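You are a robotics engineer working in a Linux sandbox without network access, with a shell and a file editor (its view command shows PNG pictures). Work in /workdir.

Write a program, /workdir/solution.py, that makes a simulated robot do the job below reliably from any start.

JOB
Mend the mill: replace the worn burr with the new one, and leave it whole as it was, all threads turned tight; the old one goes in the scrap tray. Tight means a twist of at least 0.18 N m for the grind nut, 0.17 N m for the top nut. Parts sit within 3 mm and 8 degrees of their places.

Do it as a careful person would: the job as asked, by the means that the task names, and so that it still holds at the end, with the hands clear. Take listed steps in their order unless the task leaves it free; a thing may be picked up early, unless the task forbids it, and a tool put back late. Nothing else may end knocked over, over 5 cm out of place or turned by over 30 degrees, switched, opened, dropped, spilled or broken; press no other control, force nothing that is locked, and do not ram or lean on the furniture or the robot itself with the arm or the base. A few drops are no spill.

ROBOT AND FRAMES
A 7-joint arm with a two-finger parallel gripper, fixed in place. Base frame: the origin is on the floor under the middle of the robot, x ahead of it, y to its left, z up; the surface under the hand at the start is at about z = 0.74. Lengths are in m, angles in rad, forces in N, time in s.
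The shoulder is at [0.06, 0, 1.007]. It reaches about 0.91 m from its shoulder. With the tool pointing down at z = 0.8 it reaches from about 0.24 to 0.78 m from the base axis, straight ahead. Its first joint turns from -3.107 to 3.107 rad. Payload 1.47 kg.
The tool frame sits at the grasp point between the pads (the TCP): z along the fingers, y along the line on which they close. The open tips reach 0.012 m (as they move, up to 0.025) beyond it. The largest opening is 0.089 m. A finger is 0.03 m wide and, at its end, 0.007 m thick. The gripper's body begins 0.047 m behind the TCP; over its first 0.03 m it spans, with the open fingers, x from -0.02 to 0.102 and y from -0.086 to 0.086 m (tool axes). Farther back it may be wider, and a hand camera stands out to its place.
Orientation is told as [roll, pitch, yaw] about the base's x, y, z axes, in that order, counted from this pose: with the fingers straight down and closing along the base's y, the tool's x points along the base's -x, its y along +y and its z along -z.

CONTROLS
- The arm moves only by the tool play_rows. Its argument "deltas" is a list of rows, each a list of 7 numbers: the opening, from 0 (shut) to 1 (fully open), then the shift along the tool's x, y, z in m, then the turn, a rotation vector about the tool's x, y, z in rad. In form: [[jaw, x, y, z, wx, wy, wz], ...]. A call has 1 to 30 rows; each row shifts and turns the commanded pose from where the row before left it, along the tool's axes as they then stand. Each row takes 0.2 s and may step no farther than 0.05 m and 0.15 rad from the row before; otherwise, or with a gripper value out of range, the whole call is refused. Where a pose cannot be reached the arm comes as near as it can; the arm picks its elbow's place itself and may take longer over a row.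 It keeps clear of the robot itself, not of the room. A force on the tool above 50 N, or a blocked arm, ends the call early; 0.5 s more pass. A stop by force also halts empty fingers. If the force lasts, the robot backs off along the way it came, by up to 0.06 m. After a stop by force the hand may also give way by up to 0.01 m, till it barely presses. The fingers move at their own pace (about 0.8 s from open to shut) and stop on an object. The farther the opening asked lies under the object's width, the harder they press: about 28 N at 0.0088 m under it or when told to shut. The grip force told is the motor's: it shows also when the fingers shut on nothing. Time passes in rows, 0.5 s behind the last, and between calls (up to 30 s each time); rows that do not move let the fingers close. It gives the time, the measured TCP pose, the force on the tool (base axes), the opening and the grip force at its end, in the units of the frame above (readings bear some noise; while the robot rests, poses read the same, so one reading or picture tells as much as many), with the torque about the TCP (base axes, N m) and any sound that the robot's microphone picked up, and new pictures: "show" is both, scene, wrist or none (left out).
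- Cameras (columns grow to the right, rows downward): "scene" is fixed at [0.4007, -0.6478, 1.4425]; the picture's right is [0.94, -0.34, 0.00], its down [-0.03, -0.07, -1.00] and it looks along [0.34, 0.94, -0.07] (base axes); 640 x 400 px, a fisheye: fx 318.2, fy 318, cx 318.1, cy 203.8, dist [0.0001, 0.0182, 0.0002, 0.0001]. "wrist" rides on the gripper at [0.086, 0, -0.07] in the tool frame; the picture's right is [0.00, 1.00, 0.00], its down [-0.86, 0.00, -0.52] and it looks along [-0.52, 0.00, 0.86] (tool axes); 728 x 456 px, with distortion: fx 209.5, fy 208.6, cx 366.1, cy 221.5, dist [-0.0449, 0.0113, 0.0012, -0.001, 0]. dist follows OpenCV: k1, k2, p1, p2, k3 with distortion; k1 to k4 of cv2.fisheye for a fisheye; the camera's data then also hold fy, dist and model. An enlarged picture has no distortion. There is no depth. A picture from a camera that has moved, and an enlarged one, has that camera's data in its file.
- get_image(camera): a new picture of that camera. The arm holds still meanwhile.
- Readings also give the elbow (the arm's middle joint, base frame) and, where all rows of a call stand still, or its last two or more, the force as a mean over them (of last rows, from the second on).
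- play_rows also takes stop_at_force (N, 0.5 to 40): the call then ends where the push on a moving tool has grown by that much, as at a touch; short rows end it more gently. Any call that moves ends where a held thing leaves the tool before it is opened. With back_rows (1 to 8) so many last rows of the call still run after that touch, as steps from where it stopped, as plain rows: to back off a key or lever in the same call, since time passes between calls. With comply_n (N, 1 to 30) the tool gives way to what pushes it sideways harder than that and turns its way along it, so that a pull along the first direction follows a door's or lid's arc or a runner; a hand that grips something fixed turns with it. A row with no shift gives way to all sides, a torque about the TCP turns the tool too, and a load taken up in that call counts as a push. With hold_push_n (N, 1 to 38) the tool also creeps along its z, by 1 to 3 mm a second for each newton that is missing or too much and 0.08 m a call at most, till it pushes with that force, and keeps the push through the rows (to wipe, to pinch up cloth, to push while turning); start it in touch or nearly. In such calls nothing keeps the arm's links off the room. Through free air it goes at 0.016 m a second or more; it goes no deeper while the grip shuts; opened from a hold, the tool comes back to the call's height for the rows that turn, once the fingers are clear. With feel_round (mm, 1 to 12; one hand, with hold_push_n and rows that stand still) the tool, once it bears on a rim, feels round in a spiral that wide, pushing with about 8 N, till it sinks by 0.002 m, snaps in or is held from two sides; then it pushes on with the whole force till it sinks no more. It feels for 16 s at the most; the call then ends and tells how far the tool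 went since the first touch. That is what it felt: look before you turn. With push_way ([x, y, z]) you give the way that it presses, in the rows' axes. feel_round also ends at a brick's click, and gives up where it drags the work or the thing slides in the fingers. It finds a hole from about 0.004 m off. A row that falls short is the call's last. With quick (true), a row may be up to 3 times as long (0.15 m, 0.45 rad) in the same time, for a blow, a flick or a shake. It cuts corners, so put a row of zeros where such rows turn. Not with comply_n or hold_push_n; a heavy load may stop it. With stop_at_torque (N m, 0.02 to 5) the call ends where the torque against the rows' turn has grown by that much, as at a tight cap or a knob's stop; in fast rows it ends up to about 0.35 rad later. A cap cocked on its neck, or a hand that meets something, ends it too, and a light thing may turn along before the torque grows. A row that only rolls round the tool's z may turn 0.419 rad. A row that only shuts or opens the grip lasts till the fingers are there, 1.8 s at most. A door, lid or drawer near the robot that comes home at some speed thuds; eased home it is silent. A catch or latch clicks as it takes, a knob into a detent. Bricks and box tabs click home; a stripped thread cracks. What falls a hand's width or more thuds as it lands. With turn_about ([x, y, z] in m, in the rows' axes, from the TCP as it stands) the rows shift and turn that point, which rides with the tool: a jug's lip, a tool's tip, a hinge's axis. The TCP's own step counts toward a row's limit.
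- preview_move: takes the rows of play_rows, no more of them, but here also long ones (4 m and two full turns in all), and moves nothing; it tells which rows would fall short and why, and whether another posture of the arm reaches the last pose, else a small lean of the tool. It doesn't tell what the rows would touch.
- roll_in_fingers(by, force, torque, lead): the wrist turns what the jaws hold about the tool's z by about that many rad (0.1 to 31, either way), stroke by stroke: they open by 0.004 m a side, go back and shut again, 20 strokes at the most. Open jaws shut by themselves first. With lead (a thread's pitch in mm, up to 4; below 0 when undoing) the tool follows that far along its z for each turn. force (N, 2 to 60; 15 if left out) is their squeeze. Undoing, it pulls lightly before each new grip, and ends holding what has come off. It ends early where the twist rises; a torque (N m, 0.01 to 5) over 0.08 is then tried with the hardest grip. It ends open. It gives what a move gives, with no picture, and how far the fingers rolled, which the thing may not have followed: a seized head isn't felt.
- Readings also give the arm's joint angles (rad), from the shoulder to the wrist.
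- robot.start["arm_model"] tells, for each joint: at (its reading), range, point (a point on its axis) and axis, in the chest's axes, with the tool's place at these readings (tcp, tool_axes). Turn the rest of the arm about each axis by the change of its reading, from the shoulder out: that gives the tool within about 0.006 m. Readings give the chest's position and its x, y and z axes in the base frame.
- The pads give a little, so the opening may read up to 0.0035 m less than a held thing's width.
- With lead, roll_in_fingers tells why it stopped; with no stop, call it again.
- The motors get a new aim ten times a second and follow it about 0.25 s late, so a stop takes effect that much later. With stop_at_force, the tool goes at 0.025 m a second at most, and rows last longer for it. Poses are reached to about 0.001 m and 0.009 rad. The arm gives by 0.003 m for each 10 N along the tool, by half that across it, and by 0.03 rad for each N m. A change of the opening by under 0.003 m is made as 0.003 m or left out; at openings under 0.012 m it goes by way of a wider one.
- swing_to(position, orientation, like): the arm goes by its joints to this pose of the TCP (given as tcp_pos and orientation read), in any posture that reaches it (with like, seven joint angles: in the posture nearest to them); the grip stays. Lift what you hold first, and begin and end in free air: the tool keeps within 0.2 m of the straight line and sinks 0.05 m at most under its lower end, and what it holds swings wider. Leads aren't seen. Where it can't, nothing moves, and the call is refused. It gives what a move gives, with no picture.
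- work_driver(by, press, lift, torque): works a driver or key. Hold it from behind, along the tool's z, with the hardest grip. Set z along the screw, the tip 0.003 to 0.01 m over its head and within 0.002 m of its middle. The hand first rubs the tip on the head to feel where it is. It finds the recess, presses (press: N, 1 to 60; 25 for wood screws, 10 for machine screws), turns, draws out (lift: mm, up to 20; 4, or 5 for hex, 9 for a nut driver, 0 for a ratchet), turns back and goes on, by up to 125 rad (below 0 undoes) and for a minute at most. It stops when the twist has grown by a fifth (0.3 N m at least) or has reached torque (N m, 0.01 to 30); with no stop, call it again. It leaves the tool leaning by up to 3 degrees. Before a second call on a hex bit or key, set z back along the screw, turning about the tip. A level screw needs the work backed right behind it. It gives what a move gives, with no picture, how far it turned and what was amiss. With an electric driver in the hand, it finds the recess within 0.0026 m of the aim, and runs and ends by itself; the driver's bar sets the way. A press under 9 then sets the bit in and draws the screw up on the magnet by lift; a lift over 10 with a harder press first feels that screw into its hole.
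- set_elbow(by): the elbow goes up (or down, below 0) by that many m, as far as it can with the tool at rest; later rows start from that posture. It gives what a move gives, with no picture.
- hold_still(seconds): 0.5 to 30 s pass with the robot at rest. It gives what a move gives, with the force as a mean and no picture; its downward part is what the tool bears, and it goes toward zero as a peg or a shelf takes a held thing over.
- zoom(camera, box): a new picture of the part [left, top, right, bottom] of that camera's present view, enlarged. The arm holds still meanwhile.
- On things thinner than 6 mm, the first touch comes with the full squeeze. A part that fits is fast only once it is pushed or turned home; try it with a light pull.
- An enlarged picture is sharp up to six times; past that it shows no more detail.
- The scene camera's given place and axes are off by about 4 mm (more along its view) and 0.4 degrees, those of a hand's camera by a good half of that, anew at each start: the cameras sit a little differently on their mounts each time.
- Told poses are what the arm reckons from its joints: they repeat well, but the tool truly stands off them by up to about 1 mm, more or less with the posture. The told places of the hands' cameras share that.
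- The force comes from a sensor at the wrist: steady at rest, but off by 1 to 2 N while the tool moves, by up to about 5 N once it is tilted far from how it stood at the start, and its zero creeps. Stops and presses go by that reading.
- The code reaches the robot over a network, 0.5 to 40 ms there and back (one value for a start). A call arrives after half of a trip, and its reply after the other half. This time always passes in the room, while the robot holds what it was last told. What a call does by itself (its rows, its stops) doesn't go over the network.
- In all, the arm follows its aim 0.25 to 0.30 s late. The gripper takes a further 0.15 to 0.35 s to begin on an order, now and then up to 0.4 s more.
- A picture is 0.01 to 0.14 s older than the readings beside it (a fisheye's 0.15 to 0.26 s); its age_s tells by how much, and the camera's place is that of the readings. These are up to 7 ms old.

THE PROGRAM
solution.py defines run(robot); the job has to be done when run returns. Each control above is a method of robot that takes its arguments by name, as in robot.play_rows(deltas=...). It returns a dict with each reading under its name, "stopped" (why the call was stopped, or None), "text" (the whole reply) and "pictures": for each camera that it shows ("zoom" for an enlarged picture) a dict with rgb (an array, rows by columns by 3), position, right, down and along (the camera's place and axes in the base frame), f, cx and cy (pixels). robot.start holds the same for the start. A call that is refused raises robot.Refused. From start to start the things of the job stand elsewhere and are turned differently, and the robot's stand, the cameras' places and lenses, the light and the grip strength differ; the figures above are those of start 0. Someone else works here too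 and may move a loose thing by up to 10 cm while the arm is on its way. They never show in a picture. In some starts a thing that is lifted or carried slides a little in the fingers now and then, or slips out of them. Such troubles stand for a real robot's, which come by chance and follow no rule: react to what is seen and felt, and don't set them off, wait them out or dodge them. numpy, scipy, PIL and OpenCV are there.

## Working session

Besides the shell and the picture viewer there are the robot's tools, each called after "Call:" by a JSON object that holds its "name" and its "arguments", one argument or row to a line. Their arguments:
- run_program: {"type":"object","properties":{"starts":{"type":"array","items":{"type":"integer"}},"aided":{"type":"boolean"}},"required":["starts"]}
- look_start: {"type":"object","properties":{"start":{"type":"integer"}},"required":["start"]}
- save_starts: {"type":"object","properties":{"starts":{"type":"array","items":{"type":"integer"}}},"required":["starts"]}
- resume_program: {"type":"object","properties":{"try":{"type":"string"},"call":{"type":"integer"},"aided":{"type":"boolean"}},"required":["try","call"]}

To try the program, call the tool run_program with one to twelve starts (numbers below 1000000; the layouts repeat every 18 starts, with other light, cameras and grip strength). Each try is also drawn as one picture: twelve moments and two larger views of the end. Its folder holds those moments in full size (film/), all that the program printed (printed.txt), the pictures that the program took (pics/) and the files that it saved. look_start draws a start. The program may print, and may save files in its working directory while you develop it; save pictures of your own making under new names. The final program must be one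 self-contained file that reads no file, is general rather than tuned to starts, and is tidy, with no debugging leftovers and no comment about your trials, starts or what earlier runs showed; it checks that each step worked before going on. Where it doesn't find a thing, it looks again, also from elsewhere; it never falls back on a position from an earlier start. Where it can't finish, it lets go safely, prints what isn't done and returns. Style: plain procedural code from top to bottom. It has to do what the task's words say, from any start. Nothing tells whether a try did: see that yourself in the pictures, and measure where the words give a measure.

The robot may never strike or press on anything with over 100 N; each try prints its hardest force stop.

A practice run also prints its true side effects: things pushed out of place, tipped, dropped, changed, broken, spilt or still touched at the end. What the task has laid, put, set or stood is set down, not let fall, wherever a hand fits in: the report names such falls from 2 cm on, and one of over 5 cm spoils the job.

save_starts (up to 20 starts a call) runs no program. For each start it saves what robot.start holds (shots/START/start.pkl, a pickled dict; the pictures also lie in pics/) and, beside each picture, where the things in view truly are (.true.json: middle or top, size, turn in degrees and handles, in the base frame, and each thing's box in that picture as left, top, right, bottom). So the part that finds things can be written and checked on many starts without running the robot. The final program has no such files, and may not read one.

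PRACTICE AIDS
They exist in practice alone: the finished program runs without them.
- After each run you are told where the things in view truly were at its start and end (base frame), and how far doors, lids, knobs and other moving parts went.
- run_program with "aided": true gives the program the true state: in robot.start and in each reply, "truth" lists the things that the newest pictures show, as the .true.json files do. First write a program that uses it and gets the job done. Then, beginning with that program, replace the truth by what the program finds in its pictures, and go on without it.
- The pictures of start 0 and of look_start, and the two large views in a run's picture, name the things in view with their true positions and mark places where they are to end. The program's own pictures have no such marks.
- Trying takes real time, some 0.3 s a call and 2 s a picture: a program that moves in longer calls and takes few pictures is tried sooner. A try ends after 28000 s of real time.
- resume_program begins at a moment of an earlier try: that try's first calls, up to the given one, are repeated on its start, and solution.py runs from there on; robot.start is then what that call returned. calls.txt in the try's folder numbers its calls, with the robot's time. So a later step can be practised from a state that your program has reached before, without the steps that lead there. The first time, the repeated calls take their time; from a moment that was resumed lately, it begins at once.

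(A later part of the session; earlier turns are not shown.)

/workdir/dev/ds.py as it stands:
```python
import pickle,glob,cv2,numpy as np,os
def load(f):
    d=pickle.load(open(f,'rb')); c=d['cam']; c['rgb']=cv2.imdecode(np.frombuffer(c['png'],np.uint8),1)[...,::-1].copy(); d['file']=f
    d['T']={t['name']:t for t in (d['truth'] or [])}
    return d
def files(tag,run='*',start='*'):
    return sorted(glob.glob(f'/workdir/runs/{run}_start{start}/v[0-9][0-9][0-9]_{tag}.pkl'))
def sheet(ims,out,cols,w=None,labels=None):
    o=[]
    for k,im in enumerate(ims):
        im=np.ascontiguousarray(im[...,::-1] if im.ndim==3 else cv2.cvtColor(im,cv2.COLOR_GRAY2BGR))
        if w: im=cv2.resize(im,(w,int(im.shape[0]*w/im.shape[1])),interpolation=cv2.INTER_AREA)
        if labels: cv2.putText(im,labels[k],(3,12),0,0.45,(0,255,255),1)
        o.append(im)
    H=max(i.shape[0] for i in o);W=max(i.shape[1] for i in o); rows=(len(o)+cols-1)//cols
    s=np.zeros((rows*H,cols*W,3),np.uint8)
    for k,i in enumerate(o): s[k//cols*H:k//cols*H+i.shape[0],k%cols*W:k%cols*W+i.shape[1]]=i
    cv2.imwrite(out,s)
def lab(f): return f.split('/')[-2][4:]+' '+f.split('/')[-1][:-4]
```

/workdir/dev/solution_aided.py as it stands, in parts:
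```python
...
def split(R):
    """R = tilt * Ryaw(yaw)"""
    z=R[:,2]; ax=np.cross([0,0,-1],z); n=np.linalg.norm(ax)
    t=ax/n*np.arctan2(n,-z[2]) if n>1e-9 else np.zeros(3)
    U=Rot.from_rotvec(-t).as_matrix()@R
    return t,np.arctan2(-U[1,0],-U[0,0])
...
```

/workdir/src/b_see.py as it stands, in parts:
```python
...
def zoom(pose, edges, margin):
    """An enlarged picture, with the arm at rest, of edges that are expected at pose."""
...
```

Call:
{"name": "run_program", "arguments": {
  "starts": [100,101,102,103,104,105,106,107,108,109,110,111]
}}

```text
start 100: the program ran to its end; ended at 1547 s after 1141 calls; force stops 0; side effects: none; picture: runs/026_start100/film.png
truly, at the start (base frame, m): new burr middle [0.574, -0.398, 0.757], turned 21.0 degrees; bearing bridge middle [0.47, -0.498, 0.874], turned -135.0 degrees; mill crank middle [0.463, -0.542, 0.917], turned -100.0 degrees; grind nut middle [0.47, -0.498, 0.889], turned -135.0 degrees; top nut middle [0.47, -0.498, 0.92], turned -135.0 degrees; worn burr middle [0.47, -0.498, 0.848], turned -135.0 degrees; mill scrap top [0.308, -0.703, 0.744], turned -135.0 degrees
truly, at the end (base frame, m): new burr middle [0.47, -0.499, 0.848], turned -115.0 degrees; bearing bridge middle [0.47, -0.499, 0.874], turned -135.0 degrees; mill crank middle [0.462, -0.542, 0.916], turned -101.0 degrees; grind nut middle [0.47, -0.498, 0.889], turned 124.0 degrees; top nut middle [0.47, -0.498, 0.92], turned -30.0 degrees; worn burr middle [0.307, -0.701, 0.761], turned -63.0 degrees; mill scrap top [0.308, -0.704, 0.744], turned -135.0 degrees; hand coffee mill middle [0.47, -0.498, 0.831], turned -135.0 degrees; coffee mill drawer middle [0.463, -0.491, 0.77], slid to 0.0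 (shut 0.0, open 0.06); scrap tray middle [0.308, -0.704, 0.752], turned -135.0 degrees
truly, parts that move: coffee mill drawer slides from 0 (shut) to 60 (open) mm: 0 at the start, 0 to 0 on the way, 0 at the end
The mill is mended.

start 101: the program ran to its end; ended at 914 s after 679 calls; force stops 0; side effects: none; picture: runs/026_start101/film.png
truly, at the start (base frame, m): new burr middle [0.607, 0.095, 0.757], turned 145.0 degrees; bearing bridge middle [0.685, -0.02, 0.874], turned -90.0 degrees; mill crank middle [0.71, -0.056, 0.917], turned -55.0 degrees; grind nut middle [0.685, -0.02, 0.889], turned -90.0 degrees; top nut middle [0.685, -0.02, 0.92], turned -90.0 degrees; worn burr middle [0.685, -0.02, 0.848], turned -90.0 degrees; mill scrap top [0.715, -0.28, 0.744], turned -90.0 degrees
truly, at the end (base frame, m): new burr middle [0.685, -0.02, 0.848], turned 41.0 degrees; bearing bridge middle [0.685, -0.02, 0.874], turned -90.0 degrees; mill crank middle [0.709, -0.057, 0.916], turned -57.0 degrees; grind nut middle [0.685, -0.02, 0.889], turned 78.0 degrees; top nut middle [0.685, -0.02, 0.92], turned 14.0 degrees; worn burr middle [0.714, -0.28, 0.761], turned -23.0 degrees; mill scrap top [0.715, -0.28, 0.744], turned -90.0 degrees; hand coffee mill middle [0.685, -0.02, 0.831], turned -90.0 degrees; coffee mill drawer middle [0.674, -0.02, 0.77], slid to 0.0 (shut 0.0, open 0.06); scrap tray middle [0.715, -0.28, 0.752], turned -90.0 degrees
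truly, parts that move: coffee mill drawer slides from 0 (shut) to 60 (open) mm: 0 at the start, 0 to 0 on the way, 0 at the end
The mill is mended.

start 102: the program ran to its end; ended at 909 s after 676 calls; force stops 0; side effects: none; picture: runs/026_start102/film.png
truly, at the start (base frame, m): new burr middle [0.648, 0.193, 0.757], turned -49.0 degrees; bearing bridge middle [0.635, 0.03, 0.874], turned -90.0 degrees; mill crank middle [0.66, -0.006, 0.917], turned -55.0 degrees; grind nut middle [0.635, 0.03, 0.889], turned -90.0 degrees; top nut middle [0.635, 0.03, 0.92], turned -90.0 degrees; worn burr middle [0.635, 0.03, 0.848], turned -90.0 degrees; mill scrap top [0.665, -0.23, 0.744], turned -90.0 degrees
truly, at the end (base frame, m): new burr middle [0.635, 0.03, 0.848], turned -92.0 degrees; bearing bridge middle [0.635, 0.03, 0.874], turned -90.0 degrees; mill crank middle [0.66, -0.006, 0.916], turned -56.0 degrees; grind nut middle [0.635, 0.03, 0.889], turned 76.0 degrees; top nut middle [0.635, 0.03, 0.92], turned 24.0 degrees; worn burr middle [0.662, -0.228, 0.761], turned 159.0 degrees; mill scrap top [0.665, -0.23, 0.744], turned -90.0 degrees; hand coffee mill middle [0.635, 0.03, 0.831], turned -90.0 degrees; coffee mill drawer middle [0.624, 0.03, 0.77], slid to 0.0 (shut 0.0, open 0.06); leaflet middle [0.901, 0.224, 0.873], turned -93.0 degrees; scrap tray middle [0.665, -0.23, 0.752], turned -90.0 degrees
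truly, parts that move: coffee mill drawer slides from 0 (shut) to 60 (open) mm: 0 at the start, 0 to 0 on the way, 0 at the end
The mill is mended.

start 103: the program ran to its end; ended at 420 s after 340 calls; force stops 0; side effects: none; picture: runs/026_start103/film.png
truly, at the start (base frame, m): new burr middle [0.598, 0.209, 0.757], turned 143.0 degrees; bearing bridge middle [0.635, -0.02, 0.874], turned -90.0 degrees; mill crank middle [0.66, -0.056, 0.917], turned -55.0 degrees; grind nut middle [0.635, -0.02, 0.889], turned -90.0 degrees; top nut middle [0.635, -0.02, 0.92], turned -90.0 degrees; worn burr middle [0.635, -0.02, 0.848], turned -90.0 degrees; mill scrap top [0.665, -0.28, 0.744], turned -90.0 degrees; hand coffee mill middle [0.635, -0.02, 0.831], turned -90.0 degrees; coffee mill drawer middle [0.624, -0.02, 0.77], slid to 0.0 (shut 0.0, open 0.06)
truly, at the end (base frame, m): new burr middle [0.598, 0.209, 0.757], turned 143.0 degrees; bearing bridge middle [0.635, -0.02, 0.874], turned -90.0 degrees; mill crank middle [0.656, -0.06, 0.914], turned -62.0 degrees; grind nut middle [0.635, -0.02, 0.889], turned -90.0 degrees; top nut middle [0.427, -0.038, 0.75], turned 174.0 degrees; worn burr middle [0.635, -0.02, 0.848], turned -90.0 degrees; mill scrap top [0.665, -0.28, 0.744], turned -90.0 degrees; hand coffee mill middle [0.635, -0.02, 0.831], turned -90.0 degrees; coffee mill drawer middle [0.624, -0.02, 0.77], slid to 0.0 (shut 0.0, open 0.06); scrap tray middle [0.665, -0.28, 0.752], turned -90.0 degrees
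truly, parts that move: coffee mill drawer slides from 0 (shut) to 60 (open) mm: 0 at the start, 0 to 0 on the way, 0 at the end
the top nut slipped out of the fingers; looking for it
Stopped: the top nut could not be taken.
Not done: park the top nut
Not done: park the crank
Not done: park the grind nut
Not done: park the bridge
Not done: scrap the worn burr
Not done: refit the new burr
Not done: refit the bridge
Not done: refit the grind nut
Not done: refit the crank
Not done: refit the top nut

start 104: the program ran to its end; ended at 1055 s after 797 calls; force stops 0; side effects: none; picture: runs/026_start104/film.png
truly, at the start (base frame, m): new burr middle [0.567, 0.235, 0.757], turned -78.0 degrees; bearing bridge middle [0.685, 0.08, 0.874], turned -90.0 degrees; mill crank middle [0.71, 0.044, 0.917], turned -55.0 degrees; grind nut middle [0.685, 0.08, 0.889], turned -90.0 degrees; top nut middle [0.685, 0.08, 0.92], turned -90.0 degrees; worn burr middle [0.685, 0.08, 0.848], turned -90.0 degrees; mill scrap top [0.715, -0.18, 0.744], turned -90.0 degrees
truly, at the end (base frame, m): new burr middle [0.685, 0.08, 0.848], turned -98.0 degrees; bearing bridge middle [0.685, 0.08, 0.874], turned -90.0 degrees; mill crank middle [0.71, 0.044, 0.916], turned -56.0 degrees; grind nut middle [0.685, 0.08, 0.889], turned 77.0 degrees; top nut middle [0.685, 0.08, 0.92], turned 3.0 degrees; worn burr middle [0.716, -0.181, 0.761], turned 165.0 degrees; mill scrap top [0.715, -0.18, 0.744], turned -90.0 degrees; hand coffee mill middle [0.685, 0.08, 0.831], turned -90.0 degrees; coffee mill drawer middle [0.674, 0.08, 0.77], slid to 0.0 (shut 0.0, open 0.06); scrap tray middle [0.715, -0.18, 0.752], turned -90.0 degrees; leaflet middle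 [0.91, 0.401, 0.873], turned -94.0 degrees
truly, parts that move: coffee mill drawer slides from 0 (shut) to 60 (open) mm: 0 at the start, 0 to 0 on the way, 0 at the end
the bridge slipped out of the fingers; looking for it
the bridge slipped out of the fingers; looking for it
The mill is mended.

start 105: the program ran to its end; ended at 894 s after 659 calls; force stops 0; side effects: none; picture: runs/026_start105/film.png
truly, at the start (base frame, m): new burr middle [0.584, 0.36, 0.757], turned 84.0 degrees; bearing bridge middle [0.635, 0.23, 0.874], turned -90.0 degrees; mill crank middle [0.66, 0.194, 0.917], turned -55.0 degrees; grind nut middle [0.635, 0.23, 0.889], turned -90.0 degrees; top nut middle [0.635, 0.23, 0.92], turned -90.0 degrees; worn burr middle [0.635, 0.23, 0.848], turned -90.0 degrees; mill scrap top [0.665, -0.03, 0.744], turned -90.0 degrees
truly, at the end (base frame, m): new burr middle [0.635, 0.23, 0.848], turned 15.0 degrees; bearing bridge middle [0.635, 0.23, 0.874], turned -90.0 degrees; mill crank middle [0.66, 0.194, 0.916], turned -55.0 degrees; grind nut middle [0.635, 0.23, 0.889], turned 77.0 degrees; top nut middle [0.635, 0.23, 0.92], turned 25.0 degrees; worn burr middle [0.666, -0.029, 0.761], turned 177.0 degrees; mill scrap top [0.666, -0.03, 0.744], turned -90.0 degrees; hand coffee mill middle [0.635, 0.23, 0.831], turned -90.0 degrees; coffee mill drawer middle [0.624, 0.23, 0.77], slid to 0.0 (shut 0.0, open 0.06); leaflet middle [0.867, 0.436, 0.873], turned -86.0 degrees; scrap tray middle [0.666, -0.03, 0.752], turned -90.0 degrees
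truly, parts that move: coffee mill drawer slides from 0 (shut) to 60 (open) mm: 0 at the start, 0 to 0 on the way, 0 at the end
The mill is mended.

start 106: the program ran to its end; ended at 1000 s after 762 calls; force stops 0; side effects: none; picture: runs/026_start106/film.png
truly, at the start (base frame, m): new burr middle [0.667, 0.078, 0.757], turned 174.0 degrees; bearing bridge middle [0.685, -0.07, 0.874], turned -90.0 degrees; mill crank middle [0.71, -0.106, 0.917], turned -55.0 degrees; grind nut middle [0.685, -0.07, 0.889], turned -90.0 degrees; top nut middle [0.685, -0.07, 0.92], turned -90.0 degrees; worn burr middle [0.685, -0.07, 0.848], turned -90.0 degrees; mill scrap top [0.715, -0.33, 0.744], turned -90.0 degrees
truly, at the end (base frame, m): new burr middle [0.685, -0.069, 0.848], turned 63.0 degrees; bearing bridge middle [0.685, -0.07, 0.874], turned -90.0 degrees; mill crank middle [0.71, -0.106, 0.916], turned -56.0 degrees; grind nut middle [0.685, -0.07, 0.889], turned 73.0 degrees; top nut middle [0.685, -0.07, 0.92], turned 20.0 degrees; worn burr middle [0.715, -0.329, 0.761], turned -27.0 degrees; mill scrap top [0.715, -0.33, 0.744], turned -90.0 degrees; hand coffee mill middle [0.685, -0.07, 0.831], turned -90.0 degrees; coffee mill drawer middle [0.674, -0.07, 0.77], slid to 0.0 (shut 0.0, open 0.06); scrap tray middle [0.715, -0.33, 0.752], turned -90.0 degrees; leaflet middle [0.855, 0.271, 0.873], turned -105.0 degrees
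truly, parts that move: coffee mill drawer slides from 0 (shut) to 60 (open) mm: 0 at the start, 0 to 0 on the way, 0 at the end
The mill is mended.

start 107: the program ran to its end; ended at 853 s after 646 calls; force stops 0; side effects: none; picture: runs/026_start107/film.png
truly, at the start (base frame, m): new burr middle [0.562, 0.224, 0.757], turned 129.0 degrees; bearing bridge middle [0.635, 0.03, 0.874], turned -90.0 degrees; mill crank middle [0.66, -0.006, 0.917], turned -55.0 degrees; grind nut middle [0.635, 0.03, 0.889], turned -90.0 degrees; top nut middle [0.635, 0.03, 0.92], turned -90.0 degrees; worn burr middle [0.635, 0.03, 0.848], turned -90.0 degrees; mill scrap top [0.665, -0.23, 0.744], turned -90.0 degrees; scrap tray middle [0.665, -0.23, 0.752], turned -90.0 degrees
truly, at the end (base frame, m): new burr middle [0.635, 0.03, 0.848], turned 103.0 degrees; bearing bridge middle [0.635, 0.029, 0.874], turned -90.0 degrees; mill crank middle [0.659, -0.007, 0.916], turned -57.0 degrees; grind nut middle [0.635, 0.03, 0.889], turned 72.0 degrees; top nut middle [0.635, 0.03, 0.92], turned 24.0 degrees; worn burr middle [0.661, -0.227, 0.761], turned 159.0 degrees; mill scrap top [0.665, -0.23, 0.744], turned -90.0 degrees; hand coffee mill middle [0.635, 0.03, 0.831], turned -90.0 degrees; coffee mill drawer middle [0.624, 0.03, 0.77], slid to 0.0 (shut 0.0, open 0.06); scrap tray middle [0.665, -0.23, 0.752], turned -90.0 degrees; leaflet middle [0.916, 0.288, 0.873], turned -90.0 degrees
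truly, parts that move: coffee mill drawer slides from 0 (shut) to 60 (open) mm: 0 at the start, 0 to 0 on the way, 0 at the end
the crank slipped out of the fingers; looking for it
The mill is mended.

start 108: the program ran to its end; ended at 1182 s after 897 calls; force stops 0; side effects: none; picture: runs/026_start108/film.png
truly, at the start (base frame, m): new burr middle [0.682, -0.027, 0.757], turned -99.0 degrees; bearing bridge middle [0.635, -0.17, 0.874], turned -90.0 degrees; mill crank middle [0.66, -0.206, 0.917], turned -55.0 degrees; grind nut middle [0.635, -0.17, 0.889], turned -90.0 degrees; top nut middle [0.635, -0.17, 0.92], turned -90.0 degrees; worn burr middle [0.635, -0.17, 0.848], turned -90.0 degrees; mill scrap top [0.665, -0.43, 0.744], turned -90.0 degrees
truly, at the end (base frame, m): new burr middle [0.635, -0.17, 0.848], turned 105.0 degrees; bearing bridge middle [0.635, -0.17, 0.874], turned -90.0 degrees; mill crank middle [0.66, -0.206, 0.916], turned -55.0 degrees; grind nut middle [0.635, -0.17, 0.889], turned 79.0 degrees; top nut middle [0.635, -0.17, 0.92], turned 24.0 degrees; worn burr middle [0.665, -0.428, 0.761], turned -35.0 degrees; mill scrap top [0.665, -0.43, 0.744], turned -90.0 degrees; hand coffee mill middle [0.635, -0.17, 0.831], turned -90.0 degrees; coffee mill drawer middle [0.624, -0.17, 0.77], slid to 0.0 (shut 0.0, open 0.06); scrap tray middle [0.665, -0.43, 0.752], turned -90.0 degrees; leaflet middle [0.895, 0.12, 0.873], turned -85.0 degrees
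truly, parts that move: coffee mill drawer slides from 0 (shut) to 60 (open) mm: 0 at the start, 0 to 0 on the way, 0 at the end
The mill is mended.

start 109: the program ran to its end; ended at 903 s after 669 calls; force stops 0; side effects: none; picture: runs/026_start109/film.png
truly, at the start (base frame, m): new burr middle [0.52, 0.147, 0.757], turned 77.0 degrees; bearing bridge middle [0.635, 0.03, 0.874], turned -90.0 degrees; mill crank middle [0.66, -0.006, 0.917], turned -55.0 degrees; grind nut middle [0.635, 0.03, 0.889], turned -90.0 degrees; top nut middle [0.635, 0.03, 0.92], turned -90.0 degrees; worn burr middle [0.635, 0.03, 0.848], turned -90.0 degrees; mill scrap top [0.665, -0.23, 0.744], turned -90.0 degrees
truly, at the end (base frame, m): new burr middle [0.635, 0.03, 0.848], turned -6.0 degrees; bearing bridge middle [0.635, 0.03, 0.874], turned -90.0 degrees; mill crank middle [0.66, -0.006, 0.916], turned -56.0 degrees; grind nut middle [0.635, 0.03, 0.889], turned 81.0 degrees; top nut middle [0.635, 0.03, 0.92], turned 25.0 degrees; worn burr middle [0.663, -0.228, 0.761], turned 159.0 degrees; mill scrap top [0.665, -0.23, 0.744], turned -90.0 degrees; hand coffee mill middle [0.635, 0.03, 0.831], turned -90.0 degrees; coffee mill drawer middle [0.624, 0.03, 0.77], slid to -0.0 (shut 0.0, open 0.06); scrap tray middle [0.665, -0.23, 0.752], turned -90.0 degrees; leaflet middle [0.79, 0.388, 0.873], turned -104.0 degrees
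truly, parts that move: coffee mill drawer slides from 0 (shut) to 60 (open) mm: 0 at the start, 0 to 0 on the way, -0 at the end
The mill is mended.

start 110: the program ran to its end; ended at 498 s after 368 calls; force stops 0; side effects: none; picture: runs/026_start110/film.png
truly, at the start (base frame, m): new burr middle [0.613, 0.283, 0.757], turned 37.0 degrees; bearing bridge middle [0.635, 0.08, 0.874], turned -90.0 degrees; mill crank middle [0.66, 0.044, 0.917], turned -55.0 degrees; grind nut middle [0.635, 0.08, 0.889], turned -90.0 degrees; top nut middle [0.635, 0.08, 0.92], turned -90.0 degrees; worn burr middle [0.635, 0.08, 0.848], turned -90.0 degrees; mill scrap top [0.665, -0.18, 0.744], turned -90.0 degrees
truly, at the end (base frame, m): new burr middle [0.621, 0.373, 0.754], turned -8.0 degrees; bearing bridge middle [0.325, 0.19, 0.749], turned -90.0 degrees; mill crank middle [0.487, -0.129, 0.758], turned -61.0 degrees; grind nut middle [0.465, 0.25, 0.746], turned 7.0 degrees; top nut middle [0.394, 0.07, 0.749], turned -12.0 degrees; worn burr middle [0.665, -0.182, 0.761], turned 170.0 degrees; mill scrap top [0.665, -0.18, 0.744], turned -90.0 degrees; hand coffee mill middle [0.635, 0.08, 0.831], turned -90.0 degrees; coffee mill drawer middle [0.624, 0.08, 0.77], slid to 0.0 (shut 0.0, open 0.06); scrap tray middle [0.665, -0.18, 0.752], turned -90.0 degrees
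truly, parts that move: coffee mill drawer slides from 0 (shut) to 60 (open) mm: 0 at the start, 0 to 0 on the way, 0 at the end
the new burr slipped out of the fingers; looking for it
Stopped: the new burr was not found.
Not done: refit the new burr
Not done: refit the bridge
Not done: refit the grind nut
Not done: refit the crank
Not done: refit the top nut

start 111: the program ran to its end; ended at 884 s after 670 calls; force stops 0; side effects: none; picture: runs/026_start111/film.png
truly, at the start (base frame, m): new burr middle [0.587, 0.193, 0.757], turned -77.0 degrees; bearing bridge middle [0.635, 0.03, 0.874], turned -90.0 degrees; mill crank middle [0.66, -0.006, 0.917], turned -55.0 degrees; grind nut middle [0.635, 0.03, 0.889], turned -90.0 degrees; top nut middle [0.635, 0.03, 0.92], turned -90.0 degrees; worn burr middle [0.635, 0.03, 0.848], turned -90.0 degrees; mill scrap top [0.665, -0.23, 0.744], turned -90.0 degrees
truly, at the end (base frame, m): new burr middle [0.635, 0.03, 0.848], turned -149.0 degrees; bearing bridge middle [0.635, 0.029, 0.874], turned -90.0 degrees; mill crank middle [0.659, -0.007, 0.916], turned -57.0 degrees; grind nut middle [0.635, 0.03, 0.889], turned 69.0 degrees; top nut middle [0.635, 0.03, 0.92], turned 23.0 degrees; worn burr middle [0.667, -0.232, 0.761], turned 159.0 degrees; mill scrap top [0.665, -0.23, 0.744], turned -90.0 degrees; hand coffee mill middle [0.635, 0.03, 0.831], turned -90.0 degrees; coffee mill drawer middle [0.624, 0.03, 0.77], slid to 0.0 (shut 0.0, open 0.06); scrap tray middle [0.665, -0.23, 0.752], turned -90.0 degrees; leaflet middle [0.81, 0.353, 0.873], turned -105.0 degrees
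truly, parts that move: coffee mill drawer slides from 0 (shut) to 60 (open) mm: 0 at the start, 0 to 0 on the way, 0 at the end
The mill is mended.
```

View /workdir/runs/026_start103/film.png

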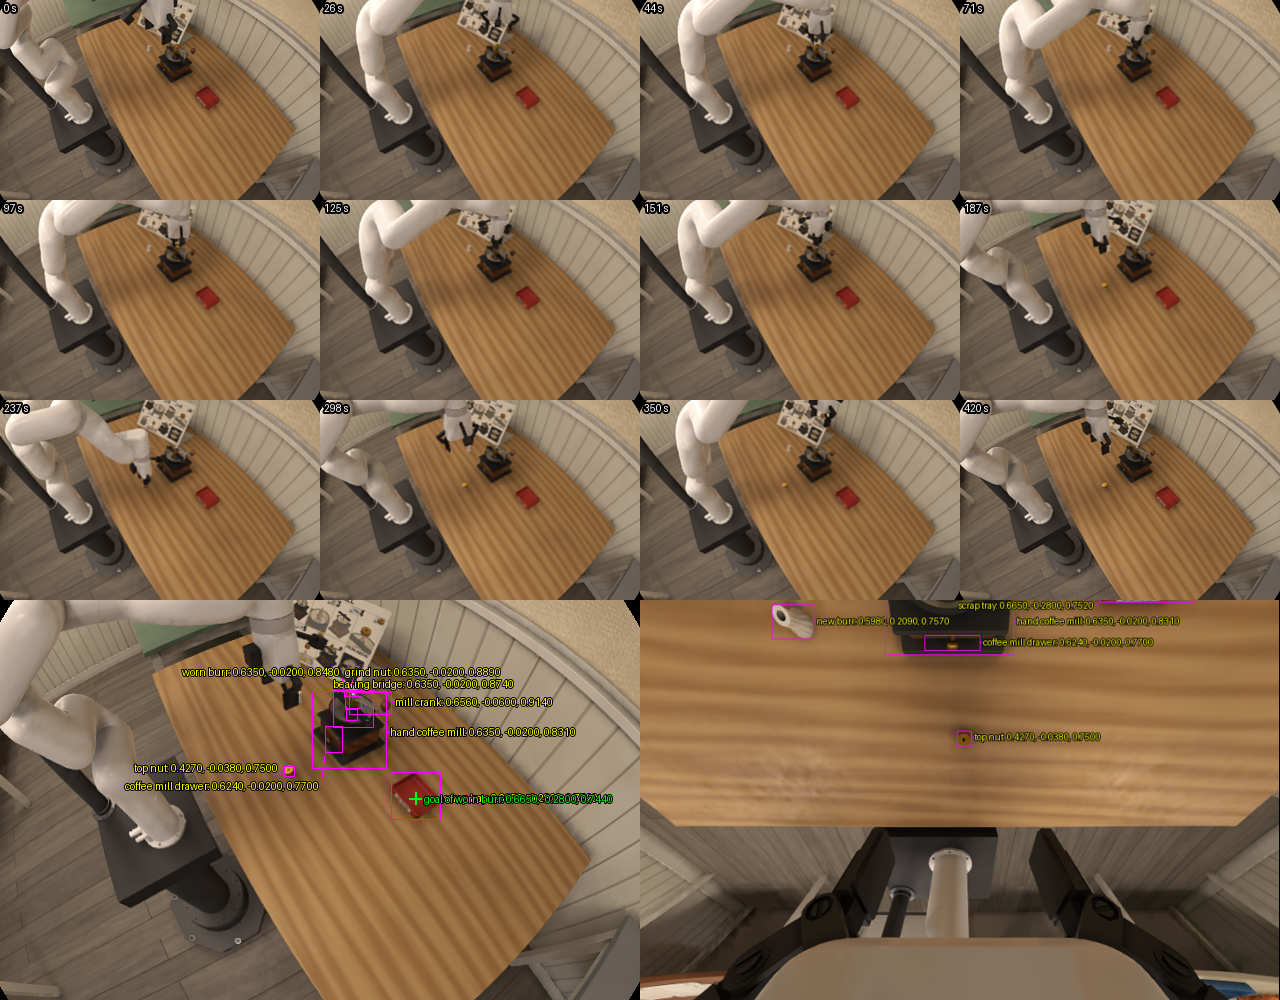

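View /workdir/runs/026_start110/film.png

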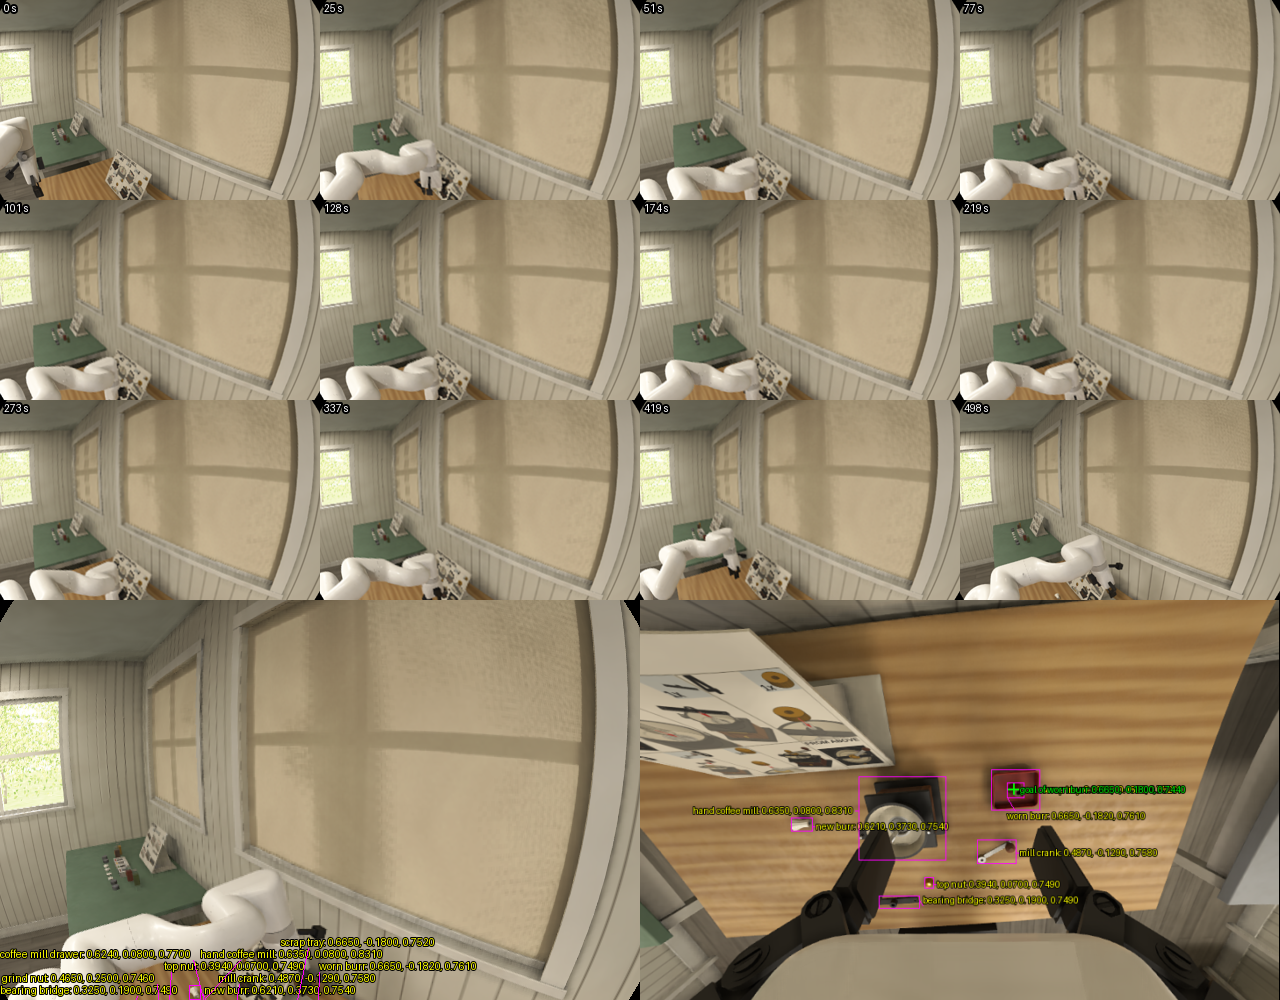

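```bash
cd /workdir/runs; ls 026_start103 026_start103/pics | head -80; sed -n 1,5p 026_start103/calls.txt; ls 026_start110/pics | tail -30
```

```text
026_start103:
calls.txt
film
film.png
pics
printed.txt
solution.py

026_start103/pics:
000_scene.json
000_scene.png
000_wrist.json
000_wrist.png
002_wrist.json
002_wrist.png
004_zoom.json
004_zoom.png
008_wrist.json
008_wrist.png
010_zoom.json
010_zoom.png
014_wrist.json
014_wrist.png
016_zoom.json
016_zoom.png
020_wrist.json
020_wrist.png
022_zoom.json
022_zoom.png
025_wrist.json
025_wrist.png
028_zoom.json
028_zoom.png
032_wrist.json
032_wrist.png
034_zoom.json
034_zoom.png
039_zoom.json
039_zoom.png
041_zoom.json
041_zoom.png
045_zoom.json
045_zoom.png
050_zoom.json
050_zoom.png
054_zoom.json
054_zoom.png
061_zoom.json
061_zoom.png
069_zoom.json
069_zoom.png
076_zoom.json
076_zoom.png
084_zoom.json
084_zoom.png
091_zoom.json
091_zoom.png
099_zoom.json
099_zoom.png
108_zoom.json
108_zoom.png
118_zoom.json
118_zoom.png
128_zoom.json
128_zoom.png
137_zoom.json
137_zoom.png
145_wrist.json
145_wrist.png
147_zoom.json
147_zoom.png
151_wrist.json
151_wrist.png
153_zoom.json
153_zoom.png
157_wrist.json
157_wrist.png
159_zoom.json
159_zoom.png
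163_wrist.json
1 3.8 s swing_to
2 3.8 s get_image
3 5.0 s hold_still
4 5.0 s zoom
5 9.4 s play_rows
369_zoom.json
369_zoom.png
372_wrist.json
372_wrist.png
374_zoom.json
374_zoom.png
378_wrist.json
378_wrist.png
381_wrist.json
381_wrist.png
383_zoom.json
383_zoom.png
387_wrist.json
387_wrist.png
389_zoom.json
389_zoom.png
392_wrist.json
392_wrist.png
395_wrist.json
395_wrist.png
398_wrist.json
398_wrist.png
401_wrist.json
401_wrist.png
404_wrist.json
404_wrist.png
408_wrist.json
408_wrist.png
411_wrist.json
411_wrist.png
```

```bash
cd /workdir/runs; python - <<'E'
import cv2,glob,numpy as np
def sheet(files,out,w=320,cols=5):
    ims=[]
    for f in files:
        im=cv2.imread(f); h=int(w*0.75)
        s=min(w/im.shape[1],h/im.shape[0]); im=cv2.resize(im,None,fx=s,fy=s,interpolation=cv2.INTER_AREA)
        c=np.zeros((h,w,3),np.uint8); c[:im.shape[0],:im.shape[1]]=im
        cv2.putText(c,f.split('/')[-1][:-4],(3,14),0,0.5,(0,255,255),1); ims.append(c)
    while len(ims)%cols: ims.append(ims[0]*0)
    cv2.imwrite(out,np.vstack([np.hstack(ims[i:i+cols]) for i in range(0,len(ims),cols)]))
f=[x for x in sorted(glob.glob('026_start103/pics/*zoom.png')) if int(x.split('/')[-1][:3])>=128][:20]
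sheet(f,'/tmp/s103.png')
f=[x for x in sorted(glob.glob('026_start110/pics/*zoom.png')) if int(x.split('/')[-1][:3])>=340][:20]
sheet(f,'/tmp/s110.png')
E
cat ../dev/lib.py | head -60; sed -n 125,150p 026_start103/calls.txt; cat 026_start103/pics/147_zoom.json
```

```text
import sys,time,re; sys.path.insert(0,'/workdir/dev')
from ds import *
exec(open('/workdir/src/a_head.py').read()+open('/workdir/src/b_see.py').read())
np.set_printoptions(precision=2,suppress=True,linewidth=180)
state.mount=np.eye(4)
def sn(f): return int(f.split('/')[-2].split('start')[1])
def get(f):
    d=load(f); state.mount=d['mount']; return d,view_of(d['cam'])
def vf(run,start,n): return glob.glob(f'/workdir/runs/{run:03d}_start{start}/v{n:03d}_*.pkl')[0]
def tpose(t):
    c=np.array(t['centre'][:2]); a=np.radians(t['yaw'])
    if 'crank' in t['name']: c=c-0.044*heading(a)
    return level(c,t['foot_top_z'][0],a)
def hand(d): 
    H=np.eye(4); H[:3,:3]=Rotation.from_euler('xyz',d['o']).as_matrix(); H[:3,3]=d['p']; return H@np.diag([-1.,1,-1,1])
def draw(view,pose,edges,col=(0,255,0),im=None):
    im=np.clip(view.rgb,0,255).astype(np.uint8).copy() if im is None else im
    for p in project(view,transform(pose,edges[:,:3])): cv2.circle(im,(int(p[0]*16),int(p[1]*16)),16,col,-1,cv2.LINE_AA,4)
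    return im
125 168.3 s play_rows
126 169.5 s swing_to
127 169.5 s get_image
128 170.6 s hold_still
129 170.6 s zoom
130 176.1 s play_rows
131 177.5 s swing_to
132 177.5 s get_image
133 178.6 s hold_still
134 178.6 s zoom
135 179.9 s play_rows
136 182.9 s play_rows
137 184.1 s swing_to
138 184.1 s get_image
139 185.2 s hold_still
140 185.2 s zoom
141 187.2 s play_rows
142 188.0 s swing_to
143 189.3 s play_rows
144 190.5 s play_rows
145 191.5 s hold_still
146 191.5 s zoom
147 193.6 s play_rows
148 194.9 s play_rows
149 195.7 s swing_to
150 195.7 s get_image
{"position": [0.4814, -0.0381, 1.1001], "right": [-0.0869, -0.9963, -0.0034], "down": [-0.8515, 0.0724, 0.5193], "along": [-0.5171, 0.0481, -0.8546], "f": 1211.1, "cx": 346.2, "cy": 712.6, "age_s": 0.042}
```

View /tmp/s103.png

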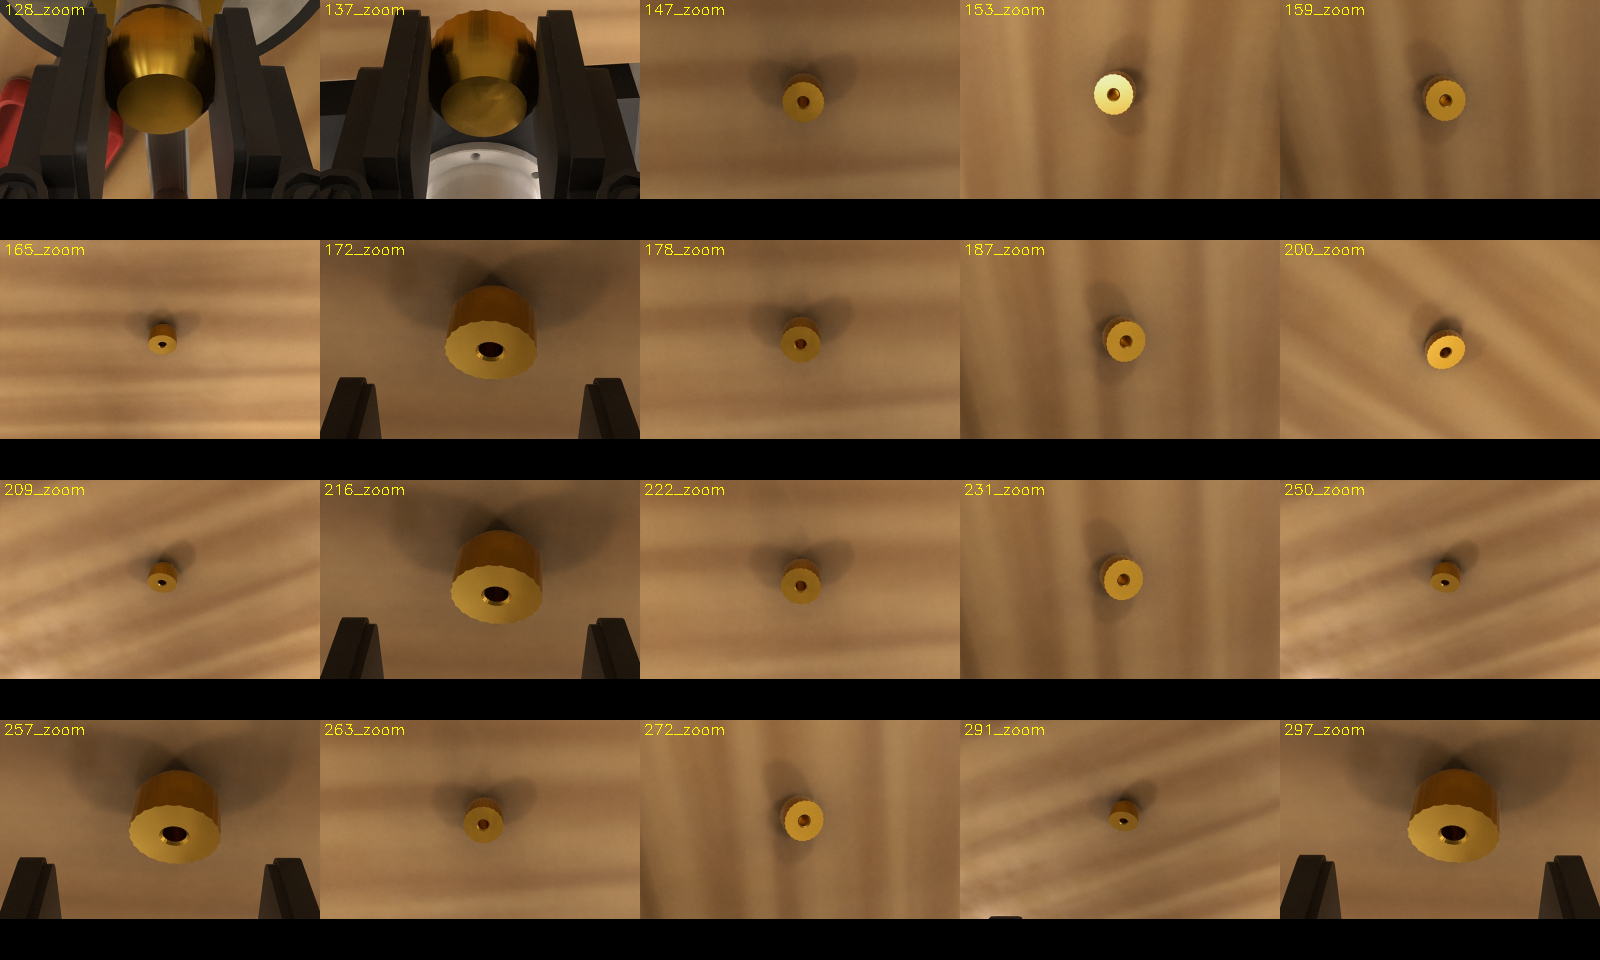

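View /tmp/s110.png

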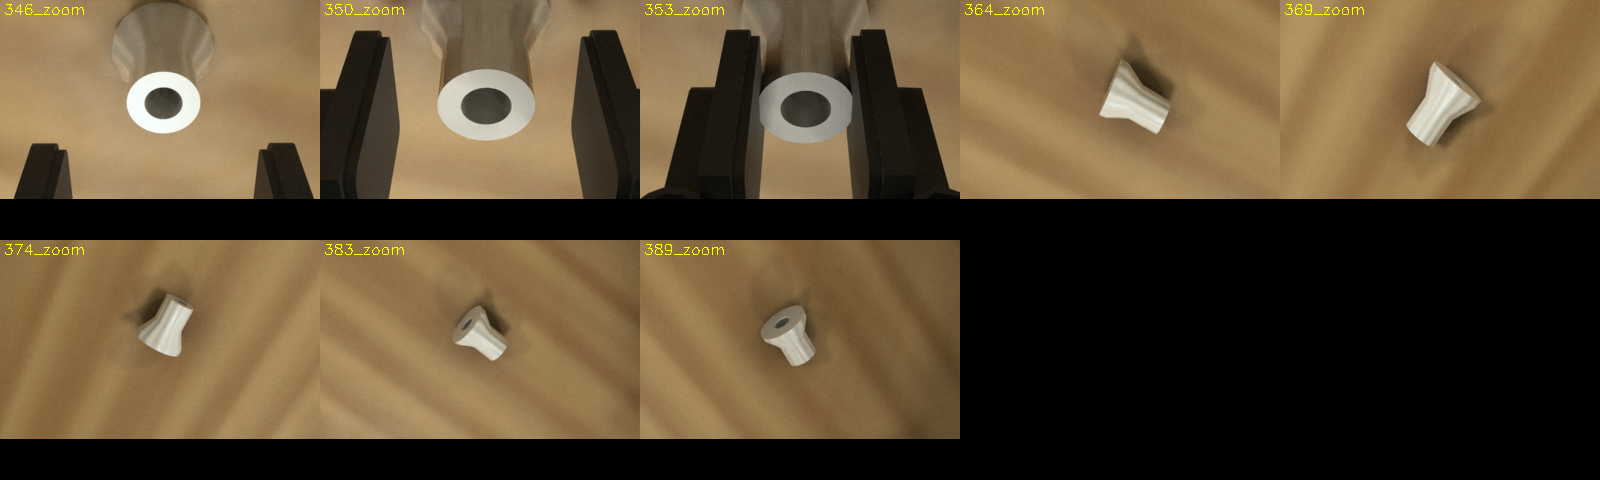

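```bash
cd /workdir/runs; grep -l "Slipped" */log.txt | while read f; do d=$(dirname $f); echo "== $d"; grep -n "Slipped" $f | awk '{print $2,$3}' | sort -u -k2,2 | head -5; grep -A9 "! .*Slipped" $f | cut -c1-200 | grep -v "= match" | head -16; done | head -150
```

```text
== 019_start1
raise Slipped(f"the
the bridge
337.0 c228
 337.0 c228   ! lift_off Slipped('the bridge has slipped out of the fingers')
 337.0 c228  ! take_off Slipped('the bridge has slipped out of the fingers')
 337.0 c228  Traceback (most recent call last):
  File "solution.py", line 1027, in run
    try: _run(_Robot(robot))
         ~~~~^^^^^^^^^^^^^^^
  File "solution.py", line 943, in run
    take_off(part)
    ~~~~~~~~^^^^^^
  File "solution.py", line 985, in g
    try: r=fn(*a,**k)
== 020_start1
c1109 !
541.1 c413
 541.1 c413    ! put_on Slipped('the grind nut slipped out of the fingers')
 541.1 c413   ! refit Slipped('the grind nut slipped out of the fingers')
 541.1 c413   > search_table grind nut
 545.3 c419    = sight grind nut -> <0.5307,0.2950,0.7408 y0.0 t0.1> sup 1.00 v86 truth [0.531, 0.293] z0.74 y161.0 t0 (v86)
 545.3 c419   > pick_up grind nut
 545.3 c419    = choose_grip grind nut -> <0.0000,0.0000,0.0255 y30.0 t0.0>
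 552.0 c425    = sight grind nut -> <0.5301,0.2950,0.7405 y-0.0 t0.1> sup 0.80 v87 truth [0.531, 0.293] z0.74 y161.0 t0 (v87)
 557.1 c429    = sight grind nut -> <0.5300,0.2950,0.7404 y-0.0 t0.1> sup 0.93 v88 truth [0.531, 0.293] z0.74 y161.0 t0 (v88)
 560.4 c432     = sight grind nut -> <0.5296,0.2953,0.7405 y-0.0 t0.1> sup 0.83 v89 truth [0.53, 0.294] z0.74 y161.0 t0 (v89)
 560.4 c432    = close_on grind nut,<0.0000,0.0000,0.0255 y30.0 t0.0> -> True
--
1410.0 c1109  ! park Slipped('the top nut slipped out of the fingers')
1410.0 c1109  > search_table top nut
1440.6 c1134   = sight top nut -> <0.2287,0.1586,0.7407 y-0.0 t0.9> sup 0.82 v213 truth [0.228, 0.158] z0.74 y-80.0 t0 (v213)
== 020_start11
455.3 c330
784.1 c577
 455.3 c330   ! pick_up Slipped('the new burr slipped out of the fingers')
 455.3 c330   > search_table new burr
 461.8 c336    = sight new burr -> <0.5954,0.0891,0.7409 y0.0 t0.2> sup 1.00 v66 truth [0.596, 0.091] z0.74 y148.0 t0 (v66)
 461.8 c336   > pick_up new burr
 461.8 c336    = choose_grip new burr -> <0.0000,0.0000,0.0490 y105.0 t0.0>
 469.6 c342    = sight new burr -> <0.5953,0.0894,0.7407 y-0.0 t0.2> sup 0.97 v67 truth [0.596, 0.091] z0.74 y148.0 t0 (v67)
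 474.2 c346    = sight new burr -> <0.5953,0.0894,0.7408 y-0.0 t0.2> sup 0.92 v68 truth [0.596, 0.091] z0.74 y148.0 t0 (v68)
 476.9 c349     = sight new burr -> <0.5958,0.0894,0.7408 y-0.0 t0.4> sup 0.78 v69 truth [0.596, 0.091] z0.74 y148.0 t0 (v69)
 476.9 c349    = close_on new burr,<0.0000,0.0000,0.0490 y105.0 t0.0> -> True
--
 784.1 c577    ! put_on Slipped('the top nut slipped out of the fingers')
 784.1 c577   ! refit Slipped('the top nut slipped out of the fingers')
 784.1 c577   > search_table top nut
 788.4 c583    = sight top nut -> <0.4817,-0.0367,0.7407 y-0.0 t0.3> sup 1.00 v123 truth [0.482, -0.036] z0.74 y1.0 t0 (v123)
 788.4 c583   > pick_up top nut
 788.4 c583    = choose_grip top nut -> <0.0000,0.0000,0.0260 y0.0 t0.0>
== 020_start7
577.1 c454
756.8 c579
 577.1 c454    ! put_on Slipped('the grind nut slipped out of the fingers')
 577.1 c454   ! refit Slipped('the grind nut slipped out of the fingers')
 577.1 c454   > search_table grind nut
 581.6 c460    = sight grind nut -> <0.5640,0.1672,0.7407 y0.0 t0.2> sup 0.99 v95 truth [0.565, 0.169] z0.74 y-121.0 t0 (v95)
 581.6 c460   > pick_up grind nut
 581.6 c460    = choose_grip grind nut -> <0.0000,0.0000,0.0255 y75.0 t0.0>
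 588.5 c466    = sight grind nut -> <0.5647,0.1667,0.7401 y-0.0 t0.3> sup 0.95 v96 truth [0.565, 0.169] z0.74 y-121.0 t0 (v96)
 592.9 c470    = sight grind nut -> <0.5647,0.1666,0.7405 y0.0 t0.3> sup 0.92 v97 truth [0.565, 0.169] z0.74 y-121.0 t0 (v97)
 596.2 c473     = sight grind nut -> <0.5658,0.1667,0.7406 y-0.0 t0.3> sup 0.83 v98 truth [0.566, 0.168] z0.74 y-120.0 t0 (v98)
 596.2 c473    = close_on grind nut,<0.0000,0.0000,0.0255 y75.0 t0.0> -> True
--
 756.8 c579    ! put_on Slipped('the crank slipped out of the fingers')
 756.8 c579   ! refit Slipped('the crank slipped out of the fingers')
 756.8 c579   > search_table crank
 761.2 c585    = sight crank -> <0.4361,-0.0989,0.7409 y-54.1 t0.4> sup 0.78 v120 truth [0.4368, -0.098] z0.739 y-55.0 t1 (v120)
 761.2 c585   > pick_up crank
== 024_start3
143.0 c107
193.5 c151
 143.0 c107   ! park Slipped('the top nut slipped out of the fingers')
 143.0 c107   > search_table top nut
 162.9 c123    = sight top nut -> None sup 0.22 v29 truth [0.292, -0.039] z0.74 y49.0 t0 (v29)
--
 193.5 c151   ! park Slipped('the top nut slipped out of the fingers')
 193.5 c151   > search_table top nut
 205.1 c160    = sight top nut -> <0.2954,-0.0378,0.7413 y0.0 t0.1> sup 1.00 v39 truth [0.296, -0.038] z0.74 y44.0 t0 (v39)
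 205.1 c160   > pick_up top nut
 205.1 c160    = choose_grip top nut -> <0.0000,0.0000,0.0260 y-15.0 t0.0>
 213.3 c166    = sight top nut -> <0.2954,-0.0380,0.7407 y-0.0 t0.2> sup 0.89 v40 truth [0.296, -0.038] z0.74 y44.0 t0 (v40)
 217.7 c170    = sight top nut -> <0.2953,-0.0382,0.7405 y0.0 t0.2> sup 0.96 v41 truth [0.296, -0.038] z0.74 y44.0 t0 (v41)
 220.9 c173     = sight top nut -> <0.2952,-0.0387,0.7405 y0.0 t0.1> sup 0.92 v42 truth [0.296, -0.038] z0.74 y44.0 t0 (v42)
```

```bash
cd /workdir/runs; for s in 100 104 106 107 108; do echo "== $s"; awk '{print $4}' 026_start$s/calls.txt | sort | uniq -c | tr '\n' ' '; echo; done; python - <<'E'
import pickle,glob
f=glob.glob('/workdir/shots/*/start.pkl')[0]
d=pickle.load(open(f,'rb')); print(f); import json; print(json.dumps(d['arm_model'],default=str)); print(d['joint angles'])
E
ls /workdir/dev /workdir/shots | head -60
```

```text
== 100
     19 get_image     227 hold_still     626 play_rows      42 swing_to     227 zoom 
== 104
     19 get_image     146 hold_still     449 play_rows      37 swing_to     146 zoom 
== 106
     14 get_image     141 hold_still     433 play_rows      33 swing_to     141 zoom 
== 107
     15 get_image     125 hold_still     351 play_rows      30 swing_to     125 zoom 
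== 108
     17 get_image     184 hold_still     476 play_rows      36 swing_to     184 zoom 
/workdir/shots/3/start.pkl
{"at": [1.19607, -0.65799, -0.67422, 1.86593, -0.40317, 1.79909, -2.60595], "range": [[-3.05433, 3.05433], [-2.02458, 2.05949], [-3.05433, 3.05433], [-0.05236, 3.15905], [-3.05433, 3.05433], [-1.65806, 3.10669], [-3.05433, 3.05433]], "point": [[0.06, 0.0, 0.0], [0.06, 0.0, 0.0], [-0.0056, -0.1667, 0.2318], [0.0368, -0.1485, 0.2569], [0.3252, -0.0126, 0.404], [0.3252, -0.0126, 0.404], [0.3906, 0.0262, 0.3071]], "axis": [[0.0, 0.0, 1.0], [-0.9306, 0.366, 0.0], [-0.2238, -0.569, 0.7913], [-0.5462, 0.7456, 0.3817], [0.8374, 0.4973, 0.2268], [-0.5105, 0.8599, -0.0005], [0.0007, -0.0002, -1.0]], "slides": [false, false, false, false, false, false, false], "tcp": [0.3907, 0.0262, 0.1573], "tool_axes": [[-1.0, -0.0002, -0.0007], [-0.0002, 1.0, -0.0002], [0.0007, -0.0002, -1.0]]}
[1.196, -0.658, -0.674, 1.866, -0.403, 1.799, -2.606]
/workdir/dev:
aided.py
base.py
cr.py
cz.py
ds.py
final_v1.py
lib.py
mont.py
solution_aided.py
src_019
t.png
t1.py
t10.py
t11.py
t12.py
t2.py
t3.py
t4.py
t5.py
t6.py
t7.py
t8.py
t9.py
tq.py
trace.py
v0.py

/workdir/shots:
0
1
10
11
12
13
14
15
16
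17
2
3
4
5
6
7
8
9
```

```bash
cd /workdir/runs; cat > ../dev/sheet.py <<'E'
import cv2,glob,numpy as np,sys
def sheet(files,out,w=320,cols=5):
    ims=[]
    for f in files:
        im=cv2.imread(f); h=int(w*0.63)
        s=min(w/im.shape[1],h/im.shape[0]); im=cv2.resize(im,None,fx=s,fy=s,interpolation=cv2.INTER_AREA)
        c=np.zeros((h,w,3),np.uint8); c[:im.shape[0],:im.shape[1]]=im
        cv2.putText(c,f.split('/')[-1][:-9],(2,10),0,0.35,(0,255,255),1); ims.append(c)
    while len(ims)%cols: ims.append(ims[0]*0)
    cv2.imwrite(out,np.vstack([np.hstack(ims[i:i+cols]) for i in range(0,len(ims),cols)]))
if __name__=='__main__':
    d,a,b,w,cols=sys.argv[1],*map(int,sys.argv[2:6])
    n=lambda x:int(x.split('/')[-1].split('_')[0])
    f=sorted([x for x in glob.glob(f'/workdir/runs/{d}/pics/*zoom.png') if a<=n(x)<=b],key=n)
    sheet(f,'/tmp/sheet.png',w,cols); print(len(f))
E
python ../dev/sheet.py 026_start100 350 2000 110 14; cp /tmp/sheet.png /tmp/a.png; python ../dev/sheet.py 026_start108 350 2000 110 14
```

```text
173
130
```

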